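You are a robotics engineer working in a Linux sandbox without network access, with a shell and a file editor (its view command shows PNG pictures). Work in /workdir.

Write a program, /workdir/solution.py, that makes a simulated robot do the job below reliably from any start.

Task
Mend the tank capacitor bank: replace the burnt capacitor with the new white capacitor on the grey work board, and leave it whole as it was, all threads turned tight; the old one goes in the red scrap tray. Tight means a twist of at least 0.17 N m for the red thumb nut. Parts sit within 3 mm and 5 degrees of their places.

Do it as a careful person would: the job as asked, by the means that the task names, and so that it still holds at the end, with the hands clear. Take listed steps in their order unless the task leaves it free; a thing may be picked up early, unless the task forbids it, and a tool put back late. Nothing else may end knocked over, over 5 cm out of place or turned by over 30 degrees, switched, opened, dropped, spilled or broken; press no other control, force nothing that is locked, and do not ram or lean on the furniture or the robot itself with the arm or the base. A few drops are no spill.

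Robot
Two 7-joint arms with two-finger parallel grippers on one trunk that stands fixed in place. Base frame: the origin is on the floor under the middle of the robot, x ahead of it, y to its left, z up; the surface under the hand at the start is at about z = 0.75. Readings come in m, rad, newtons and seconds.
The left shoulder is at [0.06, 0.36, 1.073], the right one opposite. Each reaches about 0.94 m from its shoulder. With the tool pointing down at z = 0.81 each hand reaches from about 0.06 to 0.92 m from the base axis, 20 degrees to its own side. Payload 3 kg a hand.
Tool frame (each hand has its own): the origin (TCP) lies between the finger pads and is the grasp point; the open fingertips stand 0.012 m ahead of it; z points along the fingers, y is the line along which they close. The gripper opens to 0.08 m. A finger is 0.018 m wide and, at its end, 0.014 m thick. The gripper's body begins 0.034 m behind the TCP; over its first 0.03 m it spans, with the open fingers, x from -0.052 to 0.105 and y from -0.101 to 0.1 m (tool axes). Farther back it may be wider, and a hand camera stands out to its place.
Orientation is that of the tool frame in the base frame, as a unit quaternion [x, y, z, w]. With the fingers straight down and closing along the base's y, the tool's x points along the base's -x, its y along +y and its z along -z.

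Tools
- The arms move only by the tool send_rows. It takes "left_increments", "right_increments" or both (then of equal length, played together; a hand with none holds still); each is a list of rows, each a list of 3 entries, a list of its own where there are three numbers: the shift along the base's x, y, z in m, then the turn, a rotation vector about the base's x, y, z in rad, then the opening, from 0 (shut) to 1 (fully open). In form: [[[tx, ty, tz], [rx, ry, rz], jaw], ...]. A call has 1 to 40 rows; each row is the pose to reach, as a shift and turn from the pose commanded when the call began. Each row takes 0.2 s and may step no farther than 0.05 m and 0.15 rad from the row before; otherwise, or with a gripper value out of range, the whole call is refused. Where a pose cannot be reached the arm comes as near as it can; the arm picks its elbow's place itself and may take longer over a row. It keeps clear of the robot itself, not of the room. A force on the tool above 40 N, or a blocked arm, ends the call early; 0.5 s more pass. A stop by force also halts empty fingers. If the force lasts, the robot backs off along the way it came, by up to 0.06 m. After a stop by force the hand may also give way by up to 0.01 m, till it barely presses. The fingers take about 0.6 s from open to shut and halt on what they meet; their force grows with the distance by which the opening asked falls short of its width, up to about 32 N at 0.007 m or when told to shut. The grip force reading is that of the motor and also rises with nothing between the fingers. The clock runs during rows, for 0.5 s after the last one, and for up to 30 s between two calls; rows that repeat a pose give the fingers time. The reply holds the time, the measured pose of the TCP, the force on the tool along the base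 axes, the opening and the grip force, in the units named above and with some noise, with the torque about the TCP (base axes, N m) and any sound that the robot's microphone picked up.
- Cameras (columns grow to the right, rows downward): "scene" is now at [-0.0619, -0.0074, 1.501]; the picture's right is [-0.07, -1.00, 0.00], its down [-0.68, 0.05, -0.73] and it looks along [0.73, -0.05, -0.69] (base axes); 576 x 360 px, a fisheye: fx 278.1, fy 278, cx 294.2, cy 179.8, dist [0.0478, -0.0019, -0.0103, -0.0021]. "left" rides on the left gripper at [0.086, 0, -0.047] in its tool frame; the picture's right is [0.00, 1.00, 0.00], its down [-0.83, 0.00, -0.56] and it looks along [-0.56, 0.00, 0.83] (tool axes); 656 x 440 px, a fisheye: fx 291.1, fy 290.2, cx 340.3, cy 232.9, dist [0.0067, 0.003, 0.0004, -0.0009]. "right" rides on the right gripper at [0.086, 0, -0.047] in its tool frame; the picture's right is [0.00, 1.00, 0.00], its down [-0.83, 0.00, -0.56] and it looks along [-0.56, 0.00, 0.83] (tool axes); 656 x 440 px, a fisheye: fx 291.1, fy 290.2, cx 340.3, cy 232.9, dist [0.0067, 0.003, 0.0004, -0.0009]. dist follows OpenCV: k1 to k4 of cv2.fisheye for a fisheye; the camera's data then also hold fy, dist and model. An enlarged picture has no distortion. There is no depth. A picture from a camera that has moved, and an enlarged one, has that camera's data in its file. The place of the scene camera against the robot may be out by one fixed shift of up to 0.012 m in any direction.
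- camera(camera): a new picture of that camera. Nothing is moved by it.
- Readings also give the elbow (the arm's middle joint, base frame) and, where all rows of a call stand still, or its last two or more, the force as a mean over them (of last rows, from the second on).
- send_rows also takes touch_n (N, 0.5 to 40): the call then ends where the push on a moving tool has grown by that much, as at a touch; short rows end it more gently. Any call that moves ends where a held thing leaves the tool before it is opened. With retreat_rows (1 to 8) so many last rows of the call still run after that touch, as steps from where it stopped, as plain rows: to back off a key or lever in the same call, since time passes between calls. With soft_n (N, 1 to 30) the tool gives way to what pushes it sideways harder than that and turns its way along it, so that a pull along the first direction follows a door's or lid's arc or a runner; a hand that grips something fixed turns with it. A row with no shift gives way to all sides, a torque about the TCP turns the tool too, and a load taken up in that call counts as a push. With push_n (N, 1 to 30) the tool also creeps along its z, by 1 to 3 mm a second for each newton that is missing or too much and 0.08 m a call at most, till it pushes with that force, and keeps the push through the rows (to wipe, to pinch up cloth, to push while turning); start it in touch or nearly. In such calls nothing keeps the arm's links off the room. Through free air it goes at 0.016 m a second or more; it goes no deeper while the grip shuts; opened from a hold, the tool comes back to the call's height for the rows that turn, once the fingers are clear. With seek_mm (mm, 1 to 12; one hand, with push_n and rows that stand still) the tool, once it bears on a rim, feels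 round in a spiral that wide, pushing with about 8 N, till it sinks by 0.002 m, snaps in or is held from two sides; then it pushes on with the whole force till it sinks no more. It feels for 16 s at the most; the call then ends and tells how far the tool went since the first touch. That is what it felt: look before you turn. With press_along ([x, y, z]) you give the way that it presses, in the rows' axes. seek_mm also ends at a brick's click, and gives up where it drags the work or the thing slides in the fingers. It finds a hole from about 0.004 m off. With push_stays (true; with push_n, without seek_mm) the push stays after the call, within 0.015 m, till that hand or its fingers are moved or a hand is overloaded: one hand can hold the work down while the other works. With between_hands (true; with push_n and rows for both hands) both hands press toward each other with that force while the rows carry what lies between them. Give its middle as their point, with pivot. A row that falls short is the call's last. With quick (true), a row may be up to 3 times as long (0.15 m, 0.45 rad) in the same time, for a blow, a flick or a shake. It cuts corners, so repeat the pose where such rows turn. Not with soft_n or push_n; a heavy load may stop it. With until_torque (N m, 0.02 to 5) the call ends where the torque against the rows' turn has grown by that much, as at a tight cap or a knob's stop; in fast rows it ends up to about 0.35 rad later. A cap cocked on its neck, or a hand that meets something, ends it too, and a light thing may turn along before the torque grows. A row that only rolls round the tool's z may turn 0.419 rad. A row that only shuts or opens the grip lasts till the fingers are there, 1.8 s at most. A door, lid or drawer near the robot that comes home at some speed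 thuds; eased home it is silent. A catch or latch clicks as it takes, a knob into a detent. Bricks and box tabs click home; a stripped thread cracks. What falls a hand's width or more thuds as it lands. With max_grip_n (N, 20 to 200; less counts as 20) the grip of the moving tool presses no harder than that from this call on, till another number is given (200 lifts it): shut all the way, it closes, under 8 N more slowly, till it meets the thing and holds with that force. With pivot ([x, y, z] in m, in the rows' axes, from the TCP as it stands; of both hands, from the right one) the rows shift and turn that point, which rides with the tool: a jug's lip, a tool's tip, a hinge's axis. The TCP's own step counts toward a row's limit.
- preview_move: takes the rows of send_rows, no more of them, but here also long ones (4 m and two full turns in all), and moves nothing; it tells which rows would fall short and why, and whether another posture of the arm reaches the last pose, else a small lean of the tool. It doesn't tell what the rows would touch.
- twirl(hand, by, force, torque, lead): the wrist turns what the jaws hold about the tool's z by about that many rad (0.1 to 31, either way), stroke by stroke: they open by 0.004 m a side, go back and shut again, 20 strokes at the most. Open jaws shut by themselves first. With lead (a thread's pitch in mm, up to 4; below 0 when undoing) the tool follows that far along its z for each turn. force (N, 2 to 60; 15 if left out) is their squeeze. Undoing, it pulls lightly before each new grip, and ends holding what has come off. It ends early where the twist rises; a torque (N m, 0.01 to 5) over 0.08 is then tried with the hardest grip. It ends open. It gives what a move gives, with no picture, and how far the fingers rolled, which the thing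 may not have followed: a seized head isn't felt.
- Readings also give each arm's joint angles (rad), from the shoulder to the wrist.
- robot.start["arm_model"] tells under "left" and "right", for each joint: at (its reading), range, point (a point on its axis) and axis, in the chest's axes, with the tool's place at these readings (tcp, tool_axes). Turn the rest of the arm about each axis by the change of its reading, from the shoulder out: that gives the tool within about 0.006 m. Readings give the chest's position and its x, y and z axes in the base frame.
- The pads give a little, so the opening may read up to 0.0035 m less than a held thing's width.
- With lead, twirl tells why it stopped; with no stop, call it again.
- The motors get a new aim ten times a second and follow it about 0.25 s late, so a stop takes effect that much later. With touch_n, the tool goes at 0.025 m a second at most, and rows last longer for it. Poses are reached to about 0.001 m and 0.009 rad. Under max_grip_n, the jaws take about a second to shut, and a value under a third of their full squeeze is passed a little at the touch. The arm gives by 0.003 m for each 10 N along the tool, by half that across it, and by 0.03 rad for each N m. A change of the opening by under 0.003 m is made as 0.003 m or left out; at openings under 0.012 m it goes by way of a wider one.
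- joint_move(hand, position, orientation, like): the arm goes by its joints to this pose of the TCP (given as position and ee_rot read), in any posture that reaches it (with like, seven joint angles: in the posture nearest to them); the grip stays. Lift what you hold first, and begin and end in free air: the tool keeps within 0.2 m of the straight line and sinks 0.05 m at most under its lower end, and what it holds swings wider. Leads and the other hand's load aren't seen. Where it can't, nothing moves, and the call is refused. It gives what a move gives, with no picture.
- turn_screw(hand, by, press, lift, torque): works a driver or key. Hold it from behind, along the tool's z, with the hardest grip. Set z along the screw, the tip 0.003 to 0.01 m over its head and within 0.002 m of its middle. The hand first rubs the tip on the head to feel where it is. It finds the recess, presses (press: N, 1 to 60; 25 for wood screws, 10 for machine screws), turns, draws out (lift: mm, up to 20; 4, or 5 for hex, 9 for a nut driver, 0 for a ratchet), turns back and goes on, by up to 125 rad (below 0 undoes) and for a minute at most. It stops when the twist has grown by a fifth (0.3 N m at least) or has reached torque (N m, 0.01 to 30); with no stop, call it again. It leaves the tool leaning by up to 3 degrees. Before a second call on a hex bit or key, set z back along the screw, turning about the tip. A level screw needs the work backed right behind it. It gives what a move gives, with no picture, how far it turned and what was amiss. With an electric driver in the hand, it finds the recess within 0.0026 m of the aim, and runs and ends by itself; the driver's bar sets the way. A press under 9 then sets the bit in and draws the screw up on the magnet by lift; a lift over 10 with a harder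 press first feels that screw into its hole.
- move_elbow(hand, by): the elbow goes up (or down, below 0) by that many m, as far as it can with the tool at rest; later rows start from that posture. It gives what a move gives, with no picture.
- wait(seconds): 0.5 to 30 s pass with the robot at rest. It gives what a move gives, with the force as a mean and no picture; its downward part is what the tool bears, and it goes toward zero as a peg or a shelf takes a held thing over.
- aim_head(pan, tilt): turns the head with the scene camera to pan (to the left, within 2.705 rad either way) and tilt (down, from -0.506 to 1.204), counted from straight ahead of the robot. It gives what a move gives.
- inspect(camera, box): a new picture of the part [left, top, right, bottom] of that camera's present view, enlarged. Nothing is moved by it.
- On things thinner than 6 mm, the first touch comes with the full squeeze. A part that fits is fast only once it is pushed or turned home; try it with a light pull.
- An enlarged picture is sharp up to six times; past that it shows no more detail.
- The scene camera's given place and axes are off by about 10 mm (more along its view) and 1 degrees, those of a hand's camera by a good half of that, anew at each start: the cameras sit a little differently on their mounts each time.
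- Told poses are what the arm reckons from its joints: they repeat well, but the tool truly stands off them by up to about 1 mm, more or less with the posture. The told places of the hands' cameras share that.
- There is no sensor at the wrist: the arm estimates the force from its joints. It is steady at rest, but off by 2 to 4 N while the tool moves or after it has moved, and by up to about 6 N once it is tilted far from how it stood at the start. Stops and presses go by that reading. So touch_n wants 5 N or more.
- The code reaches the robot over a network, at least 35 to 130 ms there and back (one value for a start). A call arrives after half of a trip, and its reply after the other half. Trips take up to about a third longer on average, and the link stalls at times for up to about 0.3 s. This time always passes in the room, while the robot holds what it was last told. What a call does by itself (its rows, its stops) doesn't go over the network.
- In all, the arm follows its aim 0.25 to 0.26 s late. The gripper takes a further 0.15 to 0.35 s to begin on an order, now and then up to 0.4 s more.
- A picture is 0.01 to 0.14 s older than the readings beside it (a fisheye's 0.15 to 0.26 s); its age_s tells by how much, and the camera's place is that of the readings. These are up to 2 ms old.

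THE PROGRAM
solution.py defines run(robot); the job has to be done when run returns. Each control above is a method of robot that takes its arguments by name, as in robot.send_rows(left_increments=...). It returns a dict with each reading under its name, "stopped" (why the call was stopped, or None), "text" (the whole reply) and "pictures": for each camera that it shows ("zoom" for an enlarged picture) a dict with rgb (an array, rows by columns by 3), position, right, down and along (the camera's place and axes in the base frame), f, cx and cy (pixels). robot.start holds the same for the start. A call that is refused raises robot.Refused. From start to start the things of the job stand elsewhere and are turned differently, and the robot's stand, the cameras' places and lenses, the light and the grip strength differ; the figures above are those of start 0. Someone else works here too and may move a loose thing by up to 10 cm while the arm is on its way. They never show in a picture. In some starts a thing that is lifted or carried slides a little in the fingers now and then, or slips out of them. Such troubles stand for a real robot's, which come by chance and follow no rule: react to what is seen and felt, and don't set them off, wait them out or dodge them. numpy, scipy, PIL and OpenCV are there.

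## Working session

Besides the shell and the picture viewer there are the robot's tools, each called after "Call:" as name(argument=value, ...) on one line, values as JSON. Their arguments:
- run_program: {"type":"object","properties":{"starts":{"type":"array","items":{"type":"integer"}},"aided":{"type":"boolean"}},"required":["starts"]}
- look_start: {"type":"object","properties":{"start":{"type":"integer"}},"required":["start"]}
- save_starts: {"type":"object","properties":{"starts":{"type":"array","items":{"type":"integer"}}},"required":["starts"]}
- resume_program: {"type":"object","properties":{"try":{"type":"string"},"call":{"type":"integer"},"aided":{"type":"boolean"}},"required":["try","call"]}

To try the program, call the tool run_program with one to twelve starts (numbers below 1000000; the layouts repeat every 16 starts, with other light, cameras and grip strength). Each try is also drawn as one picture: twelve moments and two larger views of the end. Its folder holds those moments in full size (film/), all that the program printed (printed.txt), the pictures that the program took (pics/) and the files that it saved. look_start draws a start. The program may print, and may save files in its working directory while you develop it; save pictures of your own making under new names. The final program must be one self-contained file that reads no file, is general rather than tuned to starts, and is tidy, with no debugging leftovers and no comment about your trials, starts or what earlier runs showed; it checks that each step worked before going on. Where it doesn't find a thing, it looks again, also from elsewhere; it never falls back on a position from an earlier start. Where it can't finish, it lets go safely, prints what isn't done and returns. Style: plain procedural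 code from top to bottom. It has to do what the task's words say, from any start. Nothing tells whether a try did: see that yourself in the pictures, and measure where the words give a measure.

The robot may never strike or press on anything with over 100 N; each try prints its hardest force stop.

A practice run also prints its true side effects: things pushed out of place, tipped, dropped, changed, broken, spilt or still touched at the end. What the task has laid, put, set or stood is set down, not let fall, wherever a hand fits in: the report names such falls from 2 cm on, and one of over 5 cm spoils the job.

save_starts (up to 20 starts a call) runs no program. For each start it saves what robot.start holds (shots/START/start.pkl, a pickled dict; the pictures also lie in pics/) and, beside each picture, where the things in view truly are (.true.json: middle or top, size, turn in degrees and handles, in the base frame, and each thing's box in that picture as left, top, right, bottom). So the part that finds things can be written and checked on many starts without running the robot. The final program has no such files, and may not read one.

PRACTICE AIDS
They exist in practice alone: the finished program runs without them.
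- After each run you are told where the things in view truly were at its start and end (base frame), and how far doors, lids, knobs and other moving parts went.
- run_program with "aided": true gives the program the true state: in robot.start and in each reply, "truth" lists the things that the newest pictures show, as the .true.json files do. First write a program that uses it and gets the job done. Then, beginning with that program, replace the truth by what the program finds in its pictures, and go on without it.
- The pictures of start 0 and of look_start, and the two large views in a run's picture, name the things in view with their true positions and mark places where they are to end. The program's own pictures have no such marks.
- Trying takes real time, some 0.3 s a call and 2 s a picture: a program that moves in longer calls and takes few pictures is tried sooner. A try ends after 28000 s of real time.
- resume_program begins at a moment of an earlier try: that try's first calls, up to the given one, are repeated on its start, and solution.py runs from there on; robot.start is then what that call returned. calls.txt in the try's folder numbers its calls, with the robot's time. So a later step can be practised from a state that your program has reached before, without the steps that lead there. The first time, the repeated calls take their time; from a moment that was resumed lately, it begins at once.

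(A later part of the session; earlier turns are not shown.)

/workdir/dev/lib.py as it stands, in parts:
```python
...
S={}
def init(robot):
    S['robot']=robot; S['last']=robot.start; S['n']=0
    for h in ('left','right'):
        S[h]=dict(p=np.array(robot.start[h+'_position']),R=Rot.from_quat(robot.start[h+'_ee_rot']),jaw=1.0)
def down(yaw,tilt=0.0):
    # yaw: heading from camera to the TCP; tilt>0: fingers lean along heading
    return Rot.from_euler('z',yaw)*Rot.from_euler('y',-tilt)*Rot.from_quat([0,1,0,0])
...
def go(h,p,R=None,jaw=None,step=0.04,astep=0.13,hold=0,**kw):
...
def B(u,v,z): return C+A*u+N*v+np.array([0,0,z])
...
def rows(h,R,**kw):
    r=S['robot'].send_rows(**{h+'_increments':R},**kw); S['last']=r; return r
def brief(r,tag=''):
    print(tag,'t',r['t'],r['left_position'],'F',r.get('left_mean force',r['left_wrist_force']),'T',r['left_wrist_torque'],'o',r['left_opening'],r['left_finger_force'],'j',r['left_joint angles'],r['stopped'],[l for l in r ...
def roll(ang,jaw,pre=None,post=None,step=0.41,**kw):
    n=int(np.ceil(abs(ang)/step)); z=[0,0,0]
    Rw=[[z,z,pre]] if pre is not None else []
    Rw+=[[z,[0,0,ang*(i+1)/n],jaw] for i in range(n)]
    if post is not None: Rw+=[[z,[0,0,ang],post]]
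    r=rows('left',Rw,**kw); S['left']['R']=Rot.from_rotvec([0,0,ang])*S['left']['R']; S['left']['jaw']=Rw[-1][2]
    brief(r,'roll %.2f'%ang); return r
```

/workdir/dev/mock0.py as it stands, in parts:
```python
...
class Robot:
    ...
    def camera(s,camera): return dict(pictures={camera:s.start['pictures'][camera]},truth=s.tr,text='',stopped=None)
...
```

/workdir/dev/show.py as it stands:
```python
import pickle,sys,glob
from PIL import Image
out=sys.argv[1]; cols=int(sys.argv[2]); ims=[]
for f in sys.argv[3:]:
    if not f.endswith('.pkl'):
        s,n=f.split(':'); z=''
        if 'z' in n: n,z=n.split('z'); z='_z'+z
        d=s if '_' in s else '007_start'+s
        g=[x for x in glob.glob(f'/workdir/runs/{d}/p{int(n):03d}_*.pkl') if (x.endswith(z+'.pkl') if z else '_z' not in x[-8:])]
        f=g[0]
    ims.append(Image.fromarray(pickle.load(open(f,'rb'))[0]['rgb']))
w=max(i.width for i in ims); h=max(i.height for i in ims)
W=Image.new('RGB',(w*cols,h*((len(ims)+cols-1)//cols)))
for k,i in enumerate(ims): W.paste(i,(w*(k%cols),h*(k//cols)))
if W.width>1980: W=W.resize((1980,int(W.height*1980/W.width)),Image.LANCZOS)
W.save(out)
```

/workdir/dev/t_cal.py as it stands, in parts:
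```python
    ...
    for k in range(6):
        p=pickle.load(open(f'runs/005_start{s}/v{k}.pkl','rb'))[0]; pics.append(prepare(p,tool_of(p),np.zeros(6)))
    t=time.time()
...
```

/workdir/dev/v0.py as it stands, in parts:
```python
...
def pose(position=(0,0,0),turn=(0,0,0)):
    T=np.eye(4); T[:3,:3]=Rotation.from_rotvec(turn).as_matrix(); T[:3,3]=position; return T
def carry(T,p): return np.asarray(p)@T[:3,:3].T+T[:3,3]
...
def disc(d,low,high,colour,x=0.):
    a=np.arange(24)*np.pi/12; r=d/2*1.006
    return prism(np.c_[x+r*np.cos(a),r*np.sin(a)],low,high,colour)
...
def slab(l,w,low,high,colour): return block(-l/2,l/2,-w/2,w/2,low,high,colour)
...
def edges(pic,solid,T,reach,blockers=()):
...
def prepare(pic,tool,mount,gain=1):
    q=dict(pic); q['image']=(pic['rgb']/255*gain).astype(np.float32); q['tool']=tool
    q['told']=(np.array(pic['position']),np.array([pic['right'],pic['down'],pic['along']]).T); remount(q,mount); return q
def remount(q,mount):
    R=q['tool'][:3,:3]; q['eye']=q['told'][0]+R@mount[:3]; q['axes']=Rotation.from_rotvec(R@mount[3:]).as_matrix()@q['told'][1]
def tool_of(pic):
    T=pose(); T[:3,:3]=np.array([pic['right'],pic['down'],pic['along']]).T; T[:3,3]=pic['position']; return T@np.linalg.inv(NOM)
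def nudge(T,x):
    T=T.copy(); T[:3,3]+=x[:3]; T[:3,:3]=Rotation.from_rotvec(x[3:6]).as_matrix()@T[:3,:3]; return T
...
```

View /workdir/m.png

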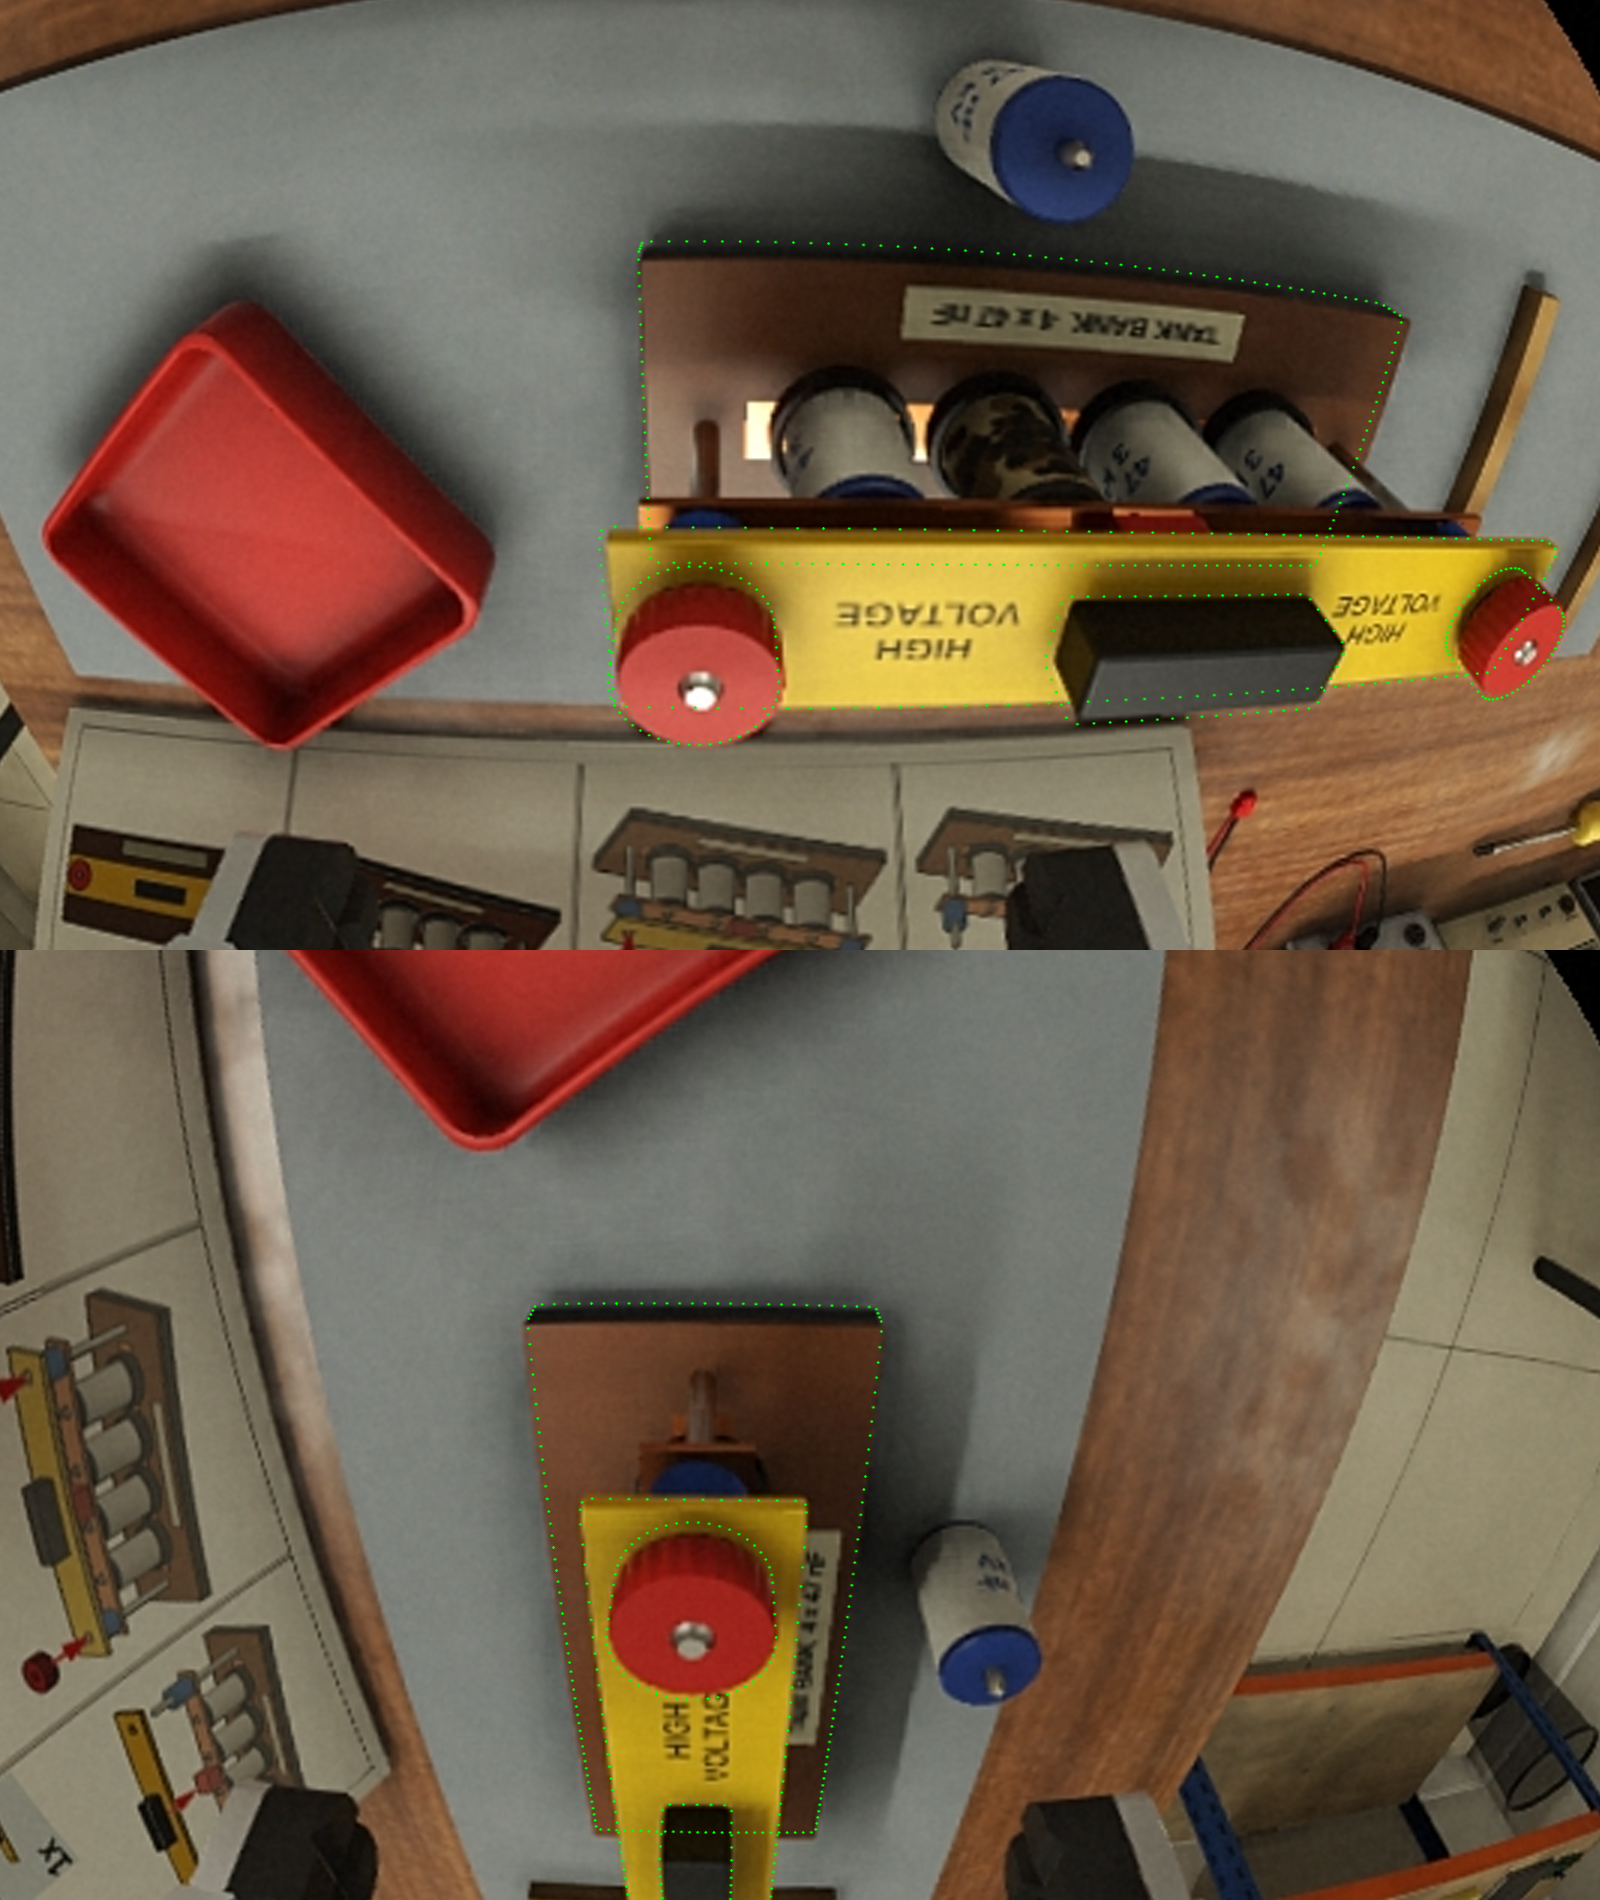

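```bash
cd /workdir; python3 dev/show.py m.png 3 runs/005_start0/v1n.pkl runs/005_start0/v5f.pkl 3:102z0 3:61z0 3:69z0 3:26z0 && python3 -c "
from PIL import Image
i=Image.open('m.png'); i.resize((1476,984),Image.LANCZOS).save('m.png')"
```

```text
(no output)
```

View /workdir/m.png

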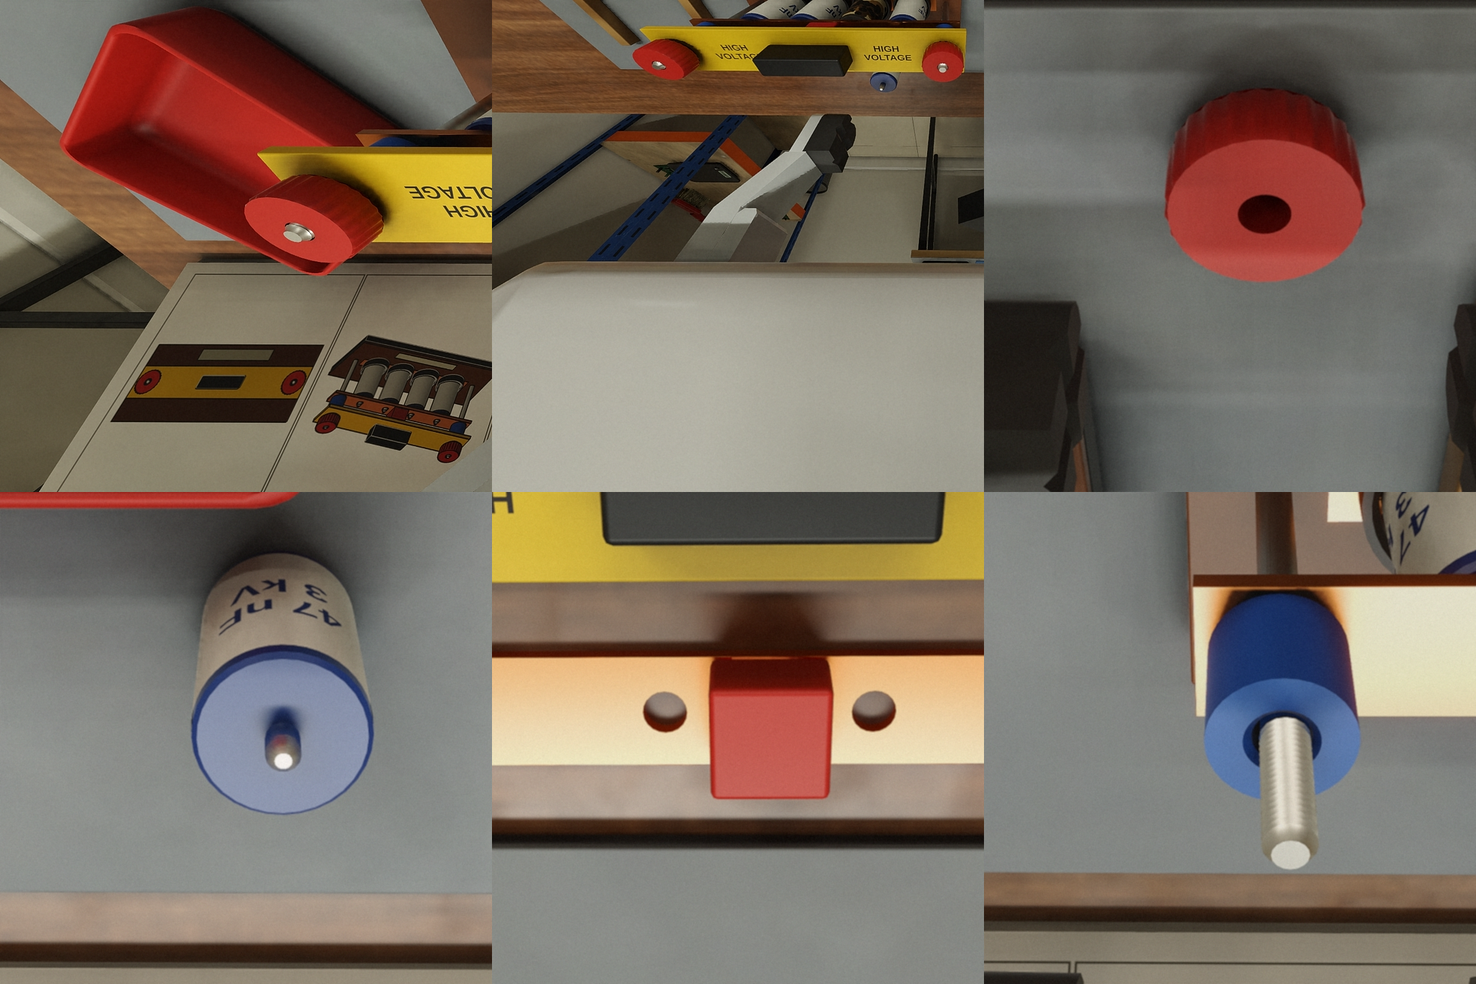

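```bash
cd /workdir; cat > dev/t_shape.py <<'E'
import sys,pickle,time; sys.path.insert(0,'dev')
import v0; from v0 import *
C=np.array([0.7636,0.0567,0.756]); TRUE=pose(C,(0,0,np.pi/4))
v0.GAMMA=float(sys.argv[1]); v0.GAP=int(sys.argv[2]); ZOOM=len(sys.argv)>3
# shape: nut r,lo,hi ; base hl,hw,top ; guard hl,hw,lo,hi
sh=np.array([.0122,.088,.0978,.098,.04,.012,.098,.017,.081,.085])
def solids(sh):
    return [disc(2*sh[0],sh[1],sh[2],'red',x) for x in(-.084,.084)]+[slab(2*sh[3],2*sh[4],sh[5]-1e-4,sh[5],'brown'),slab(2*sh[6],2*sh[7],sh[8],sh[9],'yellow')]
blk=[slab(.05,.014,.085,.1,None),slab(.19,.02,.06,.063,None)]+[disc(.03,.01,.06,None,x) for x in(-.054,-.018,.018,.054)]
def dshape(i,s,T,P,n):
    I=np.linalg.inv(T); p=carry(I,P); n=n@T[:3,:3]; k=np.linalg.norm(p[:,None]-s['points'],axis=-1).argmin(1); F=s['faces'][k]
    ab=np.linalg.solve(F@F.transpose(0,2,1),(F@n[...,None]))[...,0]; J=np.zeros((len(P),10))
    for j in (0,1):
        f=F[:,j]; top=f[:,2]>.9; bot=f[:,2]<-.9; side=~top&~bot; a=ab[:,j]
        if i<2: J[:,0]+=a*side; J[:,1]-=a*bot; J[:,2]+=a*top
        elif i==2: J[:,3]+=a*(abs(f[:,0])>.9); J[:,4]+=a*(abs(f[:,1])>.9); J[:,5]+=a*top-a*bot
        else: J[:,6]+=a*(abs(f[:,0])>.9); J[:,7]+=a*(abs(f[:,1])>.9); J[:,8]-=a*bot; J[:,9]+=a*top
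    return J
SS=(0,1,4,5,7,9,12,14); D={}
for s in SS:
    pics=[]
    for k in range(6):
        p=pickle.load(open(f'runs/005_start{s}/v{k}.pkl','rb'))[0]; tool=tool_of(p); pics.append(prepare(p,tool,np.zeros(6)))
    D[s]=dict(pics=pics,mount=np.zeros(6),T=TRUE.copy())
for reach in (.012,.012,.009,.006,.004,.003,.002,.002,.0015,.0015):
    so=solids(sh); As,bs,ids=[],[],[]
    for j,s in enumerate(SS):
        d=D[s]; T=d['T']
        for k,q in enumerate(d['pics']):
            remount(q,d['mount']); R=q['tool'][:3,:3]
            for i,x in enumerate(so):
                P,n,off,ok=edges(q,x,T,reach,[(y,T) for y in so+blk]); P,n,off=P[ok],n[ok],off[ok]
                if not len(P): continue
                A=np.zeros((len(P),10+12*len(SS))); A[:,:10]=dshape(i,x,T,P,n)
                A[:,10+12*j:22+12*j]=np.c_[n,np.cross(P-T[:3,3],n),-n@R,-np.cross(P-q['eye'],n)@R]; As.append(A); bs.append(off); ids+=[(j,k,i)]*len(P)
    A=np.vstack(As); b=np.concatenate(bs); x=np.zeros(A.shape[1]); ids=np.array(ids)
    ps=np.full(10,1. if reach<.005 else 1e-6); ps[2]=1e-6
    prior=.0003**2/np.r_[ps,np.tile([1,1,1e-6,1e-6,1e-6,1,.02,.02,.02,.03,.03,.03],len(SS))]**2
    for it in range(6):
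        w=1/(1+((b-A@x)/(reach/6))**2); x=np.linalg.solve(A.T@(A*w[:,None])+np.diag(prior),A.T@(w*b))
    sh=sh+x[:10]
    for j,s in enumerate(SS): D[s]['T']=nudge(D[s]['T'],x[10+12*j:]); D[s]['mount']+=x[16+12*j:22+12*j]
print('shape',np.round(sh*1e3,2)); r=(b-A@x)*1e3
print('mad per solid',[round(float(np.median(abs(r[ids[:,2]==i]))),3) for i in range(4)],'per view',[round(float(np.median(abs(r[ids[:,1]==i]))),3) for i in range(6)])
for j,s in enumerate(SS):
    T=D[s]['T']; m=D[s]['mount']; print(s,np.round(m[:3]*1e3,2),np.round(np.degrees(m[3:]),2),np.round((T[:3,3]-C)*1e3,2)[:2],round(np.degrees(np.arctan2(T[1,0],T[0,0]))-45,2),round(float(np.median(abs(r[ids[:,0]==j]))),3))
E
python3 dev/t_shape.py 1.0 4; python3 dev/t_shape.py 2.2 4
```

```text
shape [12.18 88.85 97.79 98.23 40.11 13.14 98.02 16.88 81.49 84.84]
mad per solid [0.353, 0.419, 0.285, 0.241] per view [0.475, 0.263, 0.433, 0.238, 0.235, 0.242]
0 [1.14 5.23 1.32] [ 0.18 -0.06  0.2 ] [-0.01 -0.63] -0.57 0.244
1 [-6.26 -5.36 -2.97] [-0.15  1.39  0.15] [0.95 0.37] -0.34 0.356
4 [ 2.97 -3.15 -3.4 ] [-0.15 -0.36 -1.02] [-0.15  1.82] 0.65 0.281
5 [ 5.07  8.87 -3.88] [-0.15  0.92 -0.5 ] [0.44 0.17] 0.55 0.241
7 [-5.5   1.43  0.53] [ 0.3   0.19 -1.07] [0.83 1.66] 0.55 0.247
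9 [-10.76  -1.77   4.72] [-0.57  0.17  1.93] [ 1.73 -3.02] -1.75 0.306
12 [ 0.2  -3.79 -2.76] [-0.66  0.42  0.95] [ 2.   -1.18] -1.43 0.39
14 [ 5.79 -2.5  -9.38] [ 0.34  1.13 -0.71] [-0.9 -0.3] 0.6 0.367
shape [12.31 89.06 97.79 98.25 40.08 13.59 98.11 16.81 81.97 84.94]
mad per solid [0.348, 0.437, 0.297, 0.238] per view [0.499, 0.277, 0.439, 0.246, 0.22, 0.224]
0 [1.17 5.23 1.15] [ 0.18 -0.07  0.18] [ 0.01 -0.61] -0.59 0.262
1 [-6.27 -5.5  -3.  ] [-0.16  1.41  0.07] [0.88 0.43] -0.27 0.344
4 [ 2.81 -3.16 -3.47] [-0.15 -0.31 -1.03] [-0.19  1.86] 0.67 0.313
5 [ 4.96  8.95 -4.08] [-0.15  0.94 -0.49] [0.51 0.21] 0.51 0.251
7 [-6.11  1.4   0.24] [ 0.3   0.43 -1.09] [0.84 1.65] 0.57 0.257
9 [-10.98  -1.88   4.47] [-0.59  0.29  1.88] [ 1.68 -2.99] -1.72 0.288
12 [ 0.22 -4.08 -2.89] [-0.69  0.44  0.88] [ 1.97 -1.09] -1.42 0.38
14 [ 5.69 -2.65 -9.48] [ 0.31  1.13 -0.74] [-0.84 -0.28] 0.6 0.352
```

```bash
cd /workdir; cat >> dev/t_shape.py <<'E'
print('--- free camera per picture, bank at its true place')
so=solids(sh)
for s in (0,9,12,1):
    d=D[s]
    for k,q in enumerate(d['pics']):
        T=d['T']; m=d['mount'].copy()
        for reach in (.003,.002,.0015,.0015):
            remount(q,m); R=q['tool'][:3,:3]; As=[];bs=[]
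            for x in so:
                P,n,off,ok=edges(q,x,T,reach,[(y,T) for y in so+blk]); P,n,off=P[ok],n[ok],off[ok]
                As.append(np.c_[-n@R,-np.cross(P-q['eye'],n)@R]); bs.append(off)
            A=np.vstack(As); b=np.concatenate(bs); x=np.zeros(6)
            for it in range(6):
                w=1/(1+((b-A@x)/(reach/6))**2); x=np.linalg.solve(A.T@(A*w[:,None]),A.T@(w*b))
            m+=x
        remount(q,m); G=TRUE@np.linalg.inv(T); eye=carry(G,q['eye']); ax=G[:3,:3]@q['axes']
        dm=(eye-q['told'][0])@R; dr=Rotation.from_matrix(ax@q['told'][1].T).as_rotvec()@R
        print(s,k,np.round(dm*1e3,2),np.round(np.degrees(dr),2),'mad',round(float(np.median(abs(b-A@x)))*1e3,3),len(b),q['age_s'])
E
python3 dev/t_shape.py 1.0 4 | sed -n '11,$p'; cat dev/e3.py | head -40; head -20 runs/005_start9/calls.txt | cut -c1-200
```

```text
--- free camera per picture, bank at its true place
0 0 [-0.15  4.12  1.37] [ 0.08  0.22 -0.23] mad 0.181 284 0.237
0 1 [1.51 4.62 1.26] [-0.01  0.13 -0.25] mad 0.193 272 0.232
0 2 [1.06 3.76 0.71] [ 0.1   0.14 -0.18] mad 0.132 283 0.211
0 3 [1.18 3.35 0.95] [-0.03 -0.19 -0.45] mad 0.12 363 0.216
0 4 [2.14 5.51 0.33] [0.02 0.13 0.13] mad 0.056 178 0.241
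0 5 [2.19 2.75 0.97] [ 0.01 -0.1  -0.68] mad 0.088 290 0.24
9 0 [-3.62 -5.28  7.64] [-1.11 -1.38 -0.07] mad 0.229 282 0.18
9 1 [-8.2  -2.21  7.28] [-0.46  0.84  0.19] mad 0.18 282 0.192
9 2 [-10.23  -5.12   3.17] [-0.54  0.48  0.41] mad 0.129 288 0.2
9 3 [-10.77  -2.9    3.14] [-0.58  0.4   0.32] mad 0.116 362 0.194
9 4 [-9.71 -4.61  4.91] [-0.43 -0.05  0.08] mad 0.082 184 0.18
9 5 [-9.43 -5.03  6.43] [-0.5  -1.03  0.03] mad 0.154 280 0.197
12 0 [ 2.  -4.3 -2.6] [-0.15  0.16 -0.54] mad 0.136 277 0.222
12 1 [ 2.93 -5.06 -1.02] [-0.08  0.48 -0.13] mad 0.11 276 0.237
12 2 [ 1.11 -6.33 -2.57] [-0.27  0.   -0.04] mad 0.117 280 0.215
12 3 [ 1.3  -3.92 -2.72] [-0.54  0.22  0.04] mad 0.108 363 0.214
12 4 [ 1.39 -6.77 -2.82] [-0.65  0.   -1.13] mad 0.07 185 0.232
12 5 [ 1.59 -5.19 -2.15] [-0.52  0.02 -0.82] mad 0.096 282 0.217
1 0 [-3.63 -6.91 -0.9 ] [ 0.02  0.82 -0.13] mad 0.136 283 0.229
1 1 [-3.5  -5.94 -1.67] [-0.08  0.42 -0.16] mad 0.152 284 0.204
1 2 [-4.29 -6.36 -2.6 ] [ 0.06  0.37 -0.02] mad 0.134 287 0.219
1 3 [-3.51 -6.36 -3.03] [-0.11  0.58 -0.5 ] mad 0.093 363 0.197
1 4 [-3.79 -6.15 -2.19] [-0.27  0.2  -0.17] mad 0.067 192 0.208
1 5 [-4.19 -4.98 -2.35] [-0.22  0.71 -0.17] mad 0.094 281 0.22
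def run(robot):
    init(robot)
    yaw=-np.pi/4
    u=-0.084 if robot.start['left_position'][0]<0.52 else 0.084
    az=np.arctan2(*(B(u,0,0)[:2]-[0.06,0.36])[::-1])
    go('left',B(u,0,0.92),down(az-1.5),jaw=0.5)
    roll(-2.05,0.5)
    z=0.855
    go('left',B(u,0,z),step=0.02)
    for k in range(6):
        roll(5.4,0.0,pre=0.0)
        r=go('left',B(u,0,z+0.003),hold=2); brief(r,'pull')
        pic=look(f'b{k}','nut','base'); zoom_at('left',pic,B(u,0,0.85),140,f'b{k}z')
        if r['left_wrist_force'][2]>-2 and k>1: break
        z+=0.00086
        go('left',B(u,0,z))
        roll(-5.4,0.45,pre=0.45)
1 2.1 s send_rows
2 4.2 s send_rows
3 4.2 s camera
4 4.5 s inspect
5 4.9 s inspect
6 6.8 s send_rows
7 6.8 s camera
8 7.0 s inspect
9 7.4 s inspect
10 9.0 s send_rows
11 9.1 s camera
12 9.3 s inspect
13 11.1 s send_rows
14 11.1 s camera
15 11.3 s inspect
16 13.9 s send_rows
17 13.9 s camera
18 14.2 s inspect
19 15.9 s send_rows
20 15.9 s camera
```

```bash
cd /workdir; cat > dev/e8.py <<'E'
import sys
def see(name):
    r=S['robot'].camera(camera='left'); pic=r['pictures']['left']; r['reading']={k:v for k,v in S['last'].items() if k not in ('pictures','truth','text','arm_model')}
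    pickle.dump((pic,{k:v for k,v in r.items() if k!='pictures'}),open(name+'.pkl','wb')); return r
def at(p,z): return np.array([p[0],p[1],z])
def turn_to(y):
    d=y-S['yaw']
    if abs(d)>1e-3: roll(d,S['left']['jaw'])
    S['yaw']=y
def run(robot):
    init(robot); out=sys.stdout; sys.stdout=open('log.txt','w')
    go('right',[0.42,-0.36,1.1],step=0.05); S['yaw']=-np.pi/4
    go('left',B(-0.06,-0.03,1.0),down(-np.pi/4),0.5,step=0.05,hold=2); r=see('c0')
    cap=[np.array(t['centre']) for t in r['truth'] if t['name']=='white capacitor' and t['centre'][2]<0.79][0]
    for k,(u,v,z,y) in enumerate([(0.07,0,0.90,-45),(0,0,0.90,-45),(-0.084,0,0.90,-45),(-0.084,0,0.90,45),(0,0,0.90,45),(0,0,0.90,-135),(-0.03,0,0.90,-225),(-0.084,0,0.90,-135),(-0.084,0,0.90,-45)]):
        turn_to(np.radians(y)); go('left',B(u,v,z),hold=2); see('c%d'%(k+1))
        if k in (3,6): robot.wait(seconds=1.0); see('d%d'%(k+1))
    for d in ([0,0,-0.01],[0.3,0,0]):
        r=robot.preview_move(left_increments=[[d,[0,0,0],0.5]]); print({k:v for k,v in r.items() if k not in('pictures','truth')})
    go('left',at(cap,0.92),down(-np.pi/4,-0.14),0.55); go('left',at(cap,0.802),step=0.02); rows('left',[[[0,0,0],[0,0,0],0.0]]); S['left']['jaw']=0.0
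    go('left',at(cap,0.90)); go('left',B(-0.02,-0.075,0.90)); go('left',B(-0.02,-0.075,0.88),down(-np.pi/4,-0.1))
    r=rows('left',[[[0,0,0],[0,0,0],0.6]]); S['left']['jaw']=0.6; brief(r); brief(robot.wait(seconds=2))
    go('left',B(-0.06,-0.05,1.0),down(-np.pi/4),hold=2); r=see('e0')
    t=[t for t in r['truth'] if t['name']=='white capacitor' and t['centre'][2]<0.79]; print(t)
    if t:
        go('left',at(t[0]['centre'],0.90),hold=2); see('e1'); turn_to(-2.0); go('left',at(t[0]['centre'],0.89),hold=2); print([t for t in see('e2')['truth'] if t['name']=='white capacitor' and t['centre'][2]<0.79])
    sys.stdout.flush(); sys.stdout=out
E
cat dev/lib.py dev/e8.py > solution.py; python3 -m py_compile solution.py
```

```text
(no output)
```

Call:
run_program(starts=[2,6,7,9,13], aided=true)

```text
start 2: the program ran to its end; ended at 51 s after 47 calls; force stops 0; side effects: none; picture: runs/010_start2/film.png
truly, at the start (base frame, m): white capacitor middle [0.802, 0.095, 0.796], turned -135.0 degrees; white capacitor middle [0.776, 0.069, 0.796], turned -135.0 degrees; white capacitor middle [0.667, -0.073, 0.782], turned 123.0 degrees; white capacitor middle [0.725, 0.019, 0.796], turned -135.0 degrees; copper bus bar middle [0.764, 0.057, 0.824], turned -135.0 degrees; blue spacer sleeve middle [0.704, -0.003, 0.828], turned -135.0 degrees; yellow guard middle [0.764, 0.057, 0.846], turned -135.0 degrees; red thumb nut middle [0.823, 0.116, 0.847], turned -135.0 degrees; red thumb nut middle [0.704, -0.003, 0.847], turned -135.0 degrees; burnt capacitor middle [0.751, 0.044, 0.796], turned -135.0 degrees; red scrap tray top [0.559, -0.099, 0.76], turned -135.0 degrees; red scrap tray middle [0.559, -0.099, 0.77], turned -135.0 degrees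; tank bank leaflet middle [0.827, -0.183, 0.883], turned -135.0 degrees
truly, at the end (base frame, m): white capacitor middle [0.131, 0.132, 0.059], turned -56.0 degrees; white capacitor middle [0.725, 0.019, 0.796], turned -135.0 degrees; copper bus bar middle [0.763, 0.057, 0.824], turned -135.0 degrees; blue spacer sleeve middle [0.704, -0.003, 0.828], turned -135.0 degrees; yellow guard middle [0.763, 0.057, 0.846], turned -135.0 degrees; red thumb nut middle [0.823, 0.116, 0.847], turned -135.0 degrees; red thumb nut middle [0.704, -0.003, 0.847], turned -135.0 degrees; red scrap tray top [0.559, -0.099, 0.76], turned -135.0 degrees; red scrap tray middle [0.559, -0.099, 0.77], turned -135.0 degrees
truly, parts that move: bench supply voltage knob turns from 0 (shut) to 270 (open) degrees: 0 at the start, 0 to 0 on the way, 0 at the end

start 6: the program ran to its end; ended at 52 s after 47 calls; force stops 0; side effects: bank capacitor3 on the floor; picture: runs/010_start6/film.png
truly, at the start (base frame, m): white capacitor middle [0.802, 0.095, 0.796], turned -135.0 degrees; white capacitor middle [0.776, 0.069, 0.796], turned -135.0 degrees; white capacitor middle [0.6, -0.025, 0.782], turned -9.0 degrees; white capacitor middle [0.725, 0.018, 0.796], turned -135.0 degrees; copper bus bar middle [0.764, 0.057, 0.824], turned -135.0 degrees; blue spacer sleeve middle [0.823, 0.116, 0.828], turned -135.0 degrees; blue spacer sleeve middle [0.704, -0.003, 0.828], turned -135.0 degrees; yellow guard middle [0.764, 0.057, 0.846], turned -135.0 degrees; red thumb nut middle [0.823, 0.116, 0.847], turned -135.0 degrees; red thumb nut middle [0.704, -0.003, 0.847], turned -135.0 degrees; burnt capacitor middle [0.751, 0.044, 0.796], turned -135.0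 degrees; red scrap tray top [0.559, -0.099, 0.76], turned -135.0 degrees; red scrap tray middle [0.559, -0.099, 0.77], turned -135.0 degrees; tank bank leaflet middle [0.841, -0.166, 0.883], turned -135.0 degrees; capacitor bank base middle [0.764, 0.057, 0.806], turned -135.0 degrees
truly, at the end (base frame, m): white capacitor middle [0.802, 0.095, 0.796], turned -135.0 degrees; white capacitor middle [0.776, 0.069, 0.796], turned -135.0 degrees; white capacitor middle [-0.133, 0.505, 0.013], turned -10.0 degrees; white capacitor middle [0.725, 0.018, 0.796], turned -135.0 degrees; copper bus bar middle [0.764, 0.057, 0.824], turned -135.0 degrees; blue spacer sleeve middle [0.704, -0.003, 0.828], turned -135.0 degrees; yellow guard middle [0.764, 0.057, 0.846], turned -135.0 degrees; red thumb nut middle [0.823, 0.116, 0.847], turned -135.0 degrees; red thumb nut middle [0.704, -0.003, 0.847], turned -135.0 degrees; burnt capacitor middle [0.751, 0.044, 0.796], turned -135.0 degrees; red scrap tray top [0.559, -0.099, 0.76], turned -135.0 degrees; red scrap tray middle [0.559, -0.099, 0.77], turned -135.0 degrees
truly, parts that move: bench supply current limit knob turns from 0 (shut) to 270 (open) degrees: 135 at the start, 135 to 135 on the way, 135 at the end

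start 7: the program ran to its end; ended at 46 s after 47 calls; force stops 1, the hardest at 40 N; side effects: none; picture: runs/010_start7/film.png
truly, at the start (base frame, m): white capacitor middle [0.802, 0.095, 0.796], turned -135.0 degrees; white capacitor middle [0.776, 0.069, 0.796], turned -135.0 degrees; white capacitor middle [0.641, -0.027, 0.782], turned 0.0 degrees; white capacitor middle [0.725, 0.019, 0.796], turned -135.0 degrees; copper bus bar middle [0.764, 0.057, 0.824], turned -135.0 degrees; blue spacer sleeve middle [0.823, 0.116, 0.828], turned -135.0 degrees; blue spacer sleeve middle [0.704, -0.003, 0.828], turned -135.0 degrees; yellow guard middle [0.764, 0.057, 0.846], turned -135.0 degrees; red thumb nut middle [0.823, 0.116, 0.847], turned -135.0 degrees; red thumb nut middle [0.704, -0.003, 0.847], turned -135.0 degrees; burnt capacitor middle [0.751, 0.044, 0.796], turned -135.0 degrees; red scrap tray top [0.559, -0.099, 0.76], turned -135.0 degrees; red scrap tray middle [0.559, -0.099, 0.77], turned -135.0 degrees; tank bank leaflet middle [0.816, -0.204, 0.883], turned -135.0 degrees; capacitor bank base middle [0.764, 0.057, 0.806], turned -135.0 degrees; grey work board middle [0.764, 0.057, 0.758], turned -135.0 degrees
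truly, at the end (base frame, m): white capacitor middle [0.802, 0.095, 0.796], turned -135.0 degrees; white capacitor middle [0.776, 0.069, 0.796], turned -135.0 degrees; white capacitor middle [0.641, -0.027, 0.782], turned 0.0 degrees; white capacitor middle [0.725, 0.019, 0.796], turned -135.0 degrees; copper bus bar middle [0.764, 0.057, 0.824], turned -135.0 degrees; blue spacer sleeve middle [0.704, -0.003, 0.828], turned -135.0 degrees; yellow guard middle [0.764, 0.057, 0.846], turned -135.0 degrees; red thumb nut middle [0.704, -0.003, 0.847], turned -135.0 degrees; burnt capacitor middle [0.751, 0.044, 0.796], turned -135.0 degrees; red scrap tray top [0.559, -0.099, 0.76], turned -135.0 degrees; red scrap tray middle [0.559, -0.099, 0.77], turned -135.0 degrees; capacitor bank base middle [0.764, 0.057, 0.806], turned -135.0 degrees; grey work board middle [0.764, 0.057, 0.758], turned -135.0 degrees; tank bank leaflet middle [0.816, -0.204, 0.883], turned -135.0 degrees; driver board middle [0.909, -0.35, 0.76], turned 47.0 degrees

start 9: the program ran to its end; ended at 45 s after 47 calls; force stops 1, the hardest at 40 N; side effects: none; picture: runs/010_start9/film.png
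truly, at the start (base frame, m): white capacitor middle [0.802, 0.095, 0.796], turned -135.0 degrees; white capacitor middle [0.776, 0.069, 0.796], turned -135.0 degrees; white capacitor middle [0.643, -0.027, 0.782], turned 134.0 degrees; white capacitor middle [0.725, 0.018, 0.796], turned -135.0 degrees; copper bus bar middle [0.764, 0.057, 0.824], turned -135.0 degrees; blue spacer sleeve middle [0.823, 0.116, 0.828], turned -135.0 degrees; blue spacer sleeve middle [0.704, -0.003, 0.828], turned -135.0 degrees; yellow guard middle [0.764, 0.057, 0.846], turned -135.0 degrees; red thumb nut middle [0.823, 0.116, 0.847], turned -135.0 degrees; red thumb nut middle [0.704, -0.003, 0.847], turned -135.0 degrees; burnt capacitor middle [0.751, 0.044, 0.796], turned -135.0 degrees; red scrap tray top [0.559, -0.099, 0.76], turned -135.0 degrees; red scrap tray middle [0.559, -0.099, 0.77], turned -135.0 degrees; tank bank leaflet middle [0.827, -0.184, 0.883], turned -135.0 degrees
truly, at the end (base frame, m): white capacitor middle [0.802, 0.095, 0.796], turned -135.0 degrees; white capacitor middle [0.776, 0.069, 0.796], turned -135.0 degrees; white capacitor middle [0.643, -0.027, 0.782], turned 134.0 degrees; white capacitor middle [0.725, 0.018, 0.796], turned -135.0 degrees; copper bus bar middle [0.764, 0.057, 0.824], turned -135.0 degrees; blue spacer sleeve middle [0.704, -0.003, 0.828], turned -135.0 degrees; yellow guard middle [0.764, 0.057, 0.846], turned -135.0 degrees; red thumb nut middle [0.704, -0.003, 0.847], turned -135.0 degrees; burnt capacitor middle [0.751, 0.044, 0.796], turned -135.0 degrees; red scrap tray top [0.559, -0.099, 0.76], turned -135.0 degrees; red scrap tray middle [0.559, -0.099, 0.77], turned -135.0 degrees; capacitor bank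 base middle [0.764, 0.057, 0.806], turned -135.0 degrees; grey work board middle [0.764, 0.057, 0.758], turned -135.0 degrees; tank bank leaflet middle [0.827, -0.184, 0.883], turned -135.0 degrees; driver board middle [0.908, -0.35, 0.76], turned 47.0 degrees

start 13: the program ran to its end; ended at 46 s after 47 calls; force stops 0; side effects: none; picture: runs/010_start13/film.png
truly, at the start (base frame, m): white capacitor middle [0.802, 0.095, 0.796], turned -135.0 degrees; white capacitor middle [0.776, 0.069, 0.796], turned -135.0 degrees; white capacitor middle [0.615, 0.004, 0.782], turned -35.0 degrees; white capacitor middle [0.725, 0.018, 0.796], turned -135.0 degrees; copper bus bar middle [0.764, 0.057, 0.824], turned -135.0 degrees; blue spacer sleeve middle [0.823, 0.116, 0.828], turned -135.0 degrees; blue spacer sleeve middle [0.704, -0.003, 0.828], turned -135.0 degrees; yellow guard middle [0.764, 0.057, 0.846], turned -135.0 degrees; red thumb nut middle [0.823, 0.116, 0.847], turned -135.0 degrees; red thumb nut middle [0.704, -0.003, 0.847], turned -135.0 degrees; burnt capacitor middle [0.751, 0.044, 0.796], turned -135.0 degrees; red scrap tray top [0.559, -0.099, 0.76], turned -135.0 degrees; red scrap tray middle [0.559, -0.099, 0.77], turned -135.0 degrees; tank bank leaflet middle [0.827, -0.184, 0.883], turned -135.0 degrees; capacitor bank base middle [0.764, 0.057, 0.806], turned -135.0 degrees; grey work board middle [0.764, 0.057, 0.758], turned -135.0 degrees
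truly, at the end (base frame, m): white capacitor middle [0.802, 0.095, 0.796], turned -135.0 degrees; white capacitor middle [0.776, 0.069, 0.796], turned -135.0 degrees; white capacitor middle [0.719, 0.083, 0.779], turned -21.0 degrees; white capacitor middle [0.725, 0.018, 0.796], turned -135.0 degrees; copper bus bar middle [0.764, 0.057, 0.824], turned -135.0 degrees; blue spacer sleeve middle [0.823, 0.116, 0.828], turned -135.0 degrees; blue spacer sleeve middle [0.704, -0.003, 0.828], turned -135.0 degrees; yellow guard middle [0.764, 0.057, 0.846], turned -135.0 degrees; red thumb nut middle [0.823, 0.116, 0.847], turned -135.0 degrees; red thumb nut middle [0.704, -0.003, 0.847], turned -135.0 degrees; burnt capacitor middle [0.751, 0.044, 0.796], turned -135.0 degrees; red scrap tray top [0.559, -0.099, 0.76], turned -135.0 degrees; capacitor bank base middle [0.764, 0.057, 0.806], turned -135.0 degrees; grey work board middle [0.764, 0.057, 0.758], turned -135.0 degrees; red scrap tray middle [0.559, -0.099, 0.77], turned -135.0 degrees; tank bank leaflet middle [0.827, -0.184, 0.883], turned -135.0 degrees
```

```bash
cd /workdir; grep -v '^go\|^roll' runs/010_start13/log.txt | cut -c1-900; sed -i "s/^SS=.*/SS=(2,6,7,9,13); D={}/; s/for k in range(6):/for k in range(10):/; s#runs/005_start{s}/v{k}#runs/010_start{s}/c{k}#; s/for s in (0,9,12,1):/for s in (9,6):/; s/for i in range(6)\])/for i in range(10)])/" dev/t_shape.py; python3 dev/t_shape.py 1.0 4;  python3 dev/t_shape.py 2.2 4 | head -7
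```

```text
{'stopped': None, 'text': 'every row is in reach', 'every row is in reach': ''}
{'stopped': None, 'text': 'left hand would fall short: row 1 (row 1: the arm is stretched; short by 0.224 m and 0.0 rad; no clear posture reaches the last pose from here)', 'left hand would fall short': 'row 1 (row 1: the arm is stretched; short by 0.224 m and 0.0 rad; no clear posture reaches the last pose from here)'}
 t 37.5 [0.6962, 0.0958, 0.8796] F [0.33, 0.41, 0.69] T [-0.02, 0.13, 0.08] o 0.0476 0.0 j [0.297, 0.7, 0.129, 1.531, -0.141, 1.012, -0.307] None []
 t 40.1 [0.6961, 0.0957, 0.8796] F [0.32, 0.41, 0.86] T [-0.01, 0.13, 0.08] o 0.0476 0.0 j [0.297, 0.7, 0.129, 1.531, -0.141, 1.012, -0.307] None []
[{'name': 'white capacitor', 'centre': [0.719, 0.083, 0.779], 'size': [0.026, 0.026, 0.053], 'yaw': -21.0, 'tilt': 63, 'foot_top_z': [0.754, 0.804]}]
[{'name': 'white capacitor', 'centre': [0.719, 0.083, 0.779], 'size': [0.026, 0.026, 0.053], 'yaw': -21.0, 'tilt': 63, 'foot_top_z': [0.754, 0.804]}]
shape [12.18 88.62 97.78 97.97 39.99 13.64 97.83 16.92 81.32 84.76]
mad per solid [0.184, 0.16, 0.141, 0.121] per view [0.207, 0.16, 0.219, 0.154, 0.125, 0.099, 0.11, 0.176, 0.124, 0.139]
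2 [  4.59   6.4  -19.61] [ 0.12 -0.03 -0.4 ] [-1.03  1.02] 0.06 0.206
6 [ 9.97 -0.53 -2.26] [-0.33  0.22 -0.22] [ 0.29 -0.45] 0.03 0.131
7 [-5.18  1.62  1.17] [ 0.12 -0.04 -0.65] [0.96 0.64] -0.02 0.133
9 [-10.09  -3.73   4.41] [-0.56  0.26  0.32] [ 0.24 -1.05] -0.04 0.135
13 [-7.28 -1.34  8.93] [-0.45 -0.45 -0.27] [-0.94 -0.25] -0.07 0.13
--- free camera per picture, bank at its true place
9 0 [-9.14 -2.85  4.2 ] [-0.5   0.28  0.35] mad 0.194 286 0.185
9 1 [-8.51 -3.66  4.4 ] [-0.68  0.1   0.19] mad 0.134 285 0.179
9 2 [-9.45 -3.95  4.4 ] [-0.72  0.27  0.22] mad 0.119 284 0.203
9 3 [-9.3  -3.38  4.46] [-0.58  0.33  0.29] mad 0.135 290 0.176
9 4 [-10.74  -2.93   4.36] [-0.6   0.27  0.29] mad 0.105 366 0.188
9 5 [-10.14  -3.04   4.82] [-0.62  0.06  0.27] mad 0.076 311 0.196
9 6 [-9.16 -4.76  4.56] [-0.58  0.16  0.24] mad 0.068 294 0.177
9 7 [-11.01  -4.43   4.16] [-0.53  0.29  0.32] mad 0.073 285 0.203
9 8 [-9.17 -4.59  4.54] [-0.57  0.13  0.23] mad 0.074 186 0.198
9 9 [-9.52 -3.31  4.42] [-0.59  0.33  0.27] mad 0.131 289 0.2
6 0 [10.7  -0.13 -2.28] [-0.28  0.2  -0.18] mad 0.185 288 0.212
6 1 [10.28  0.43 -1.64] [-0.09  0.13  0.02] mad 0.104 288 0.195
6 2 [10.58 -1.16 -1.87] [-0.45  0.08 -0.3 ] mad 0.135 291 0.215
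6 3 [10.08 -0.58 -2.09] [-0.37  0.24 -0.27] mad 0.109 293 0.2
6 4 [ 9.72 -0.29 -2.55] [-0.47  0.29 -0.19] mad 0.1 367 0.204
6 5 [ 9.91 -0.18 -2.02] [-0.48  0.17 -0.19] mad 0.057 342 0.195
6 6 [10.83 -1.07 -2.01] [-0.35 -0.14 -0.22] mad 0.053 324 0.204
6 7 [10.1  -2.1  -2.18] [-0.5   0.03 -0.08] mad 0.082 291 0.201
6 8 [10.74 -1.29 -2.08] [-0.4  -0.07 -0.22] mad 0.065 204 0.206
6 9 [10.59 -0.29 -2.27] [-0.29  0.22 -0.21] mad 0.098 290 0.204
shape [12.27 88.73 97.78 97.91 39.95 14.12 97.87 16.89 81.65 84.8 ]
mad per solid [0.189, 0.206, 0.159, 0.126] per view [0.239, 0.151, 0.218, 0.182, 0.145, 0.125, 0.119, 0.181, 0.127, 0.163]
2 [  4.52   6.35 -19.69] [ 0.09 -0.01 -0.41] [-1.01  1.02] 0.07 0.22
6 [ 9.87 -0.53 -2.39] [-0.33  0.25 -0.22] [ 0.32 -0.43] 0.03 0.159
7 [-5.28  1.6   1.08] [ 0.11 -0.01 -0.65] [0.97 0.64] -0.02 0.145
9 [-10.22  -3.75   4.39] [-0.58  0.28  0.33] [ 0.26 -1.05] -0.05 0.139
13 [-7.48 -1.33  8.87] [-0.45 -0.4  -0.26] [-0.93 -0.26] -0.08 0.143
```

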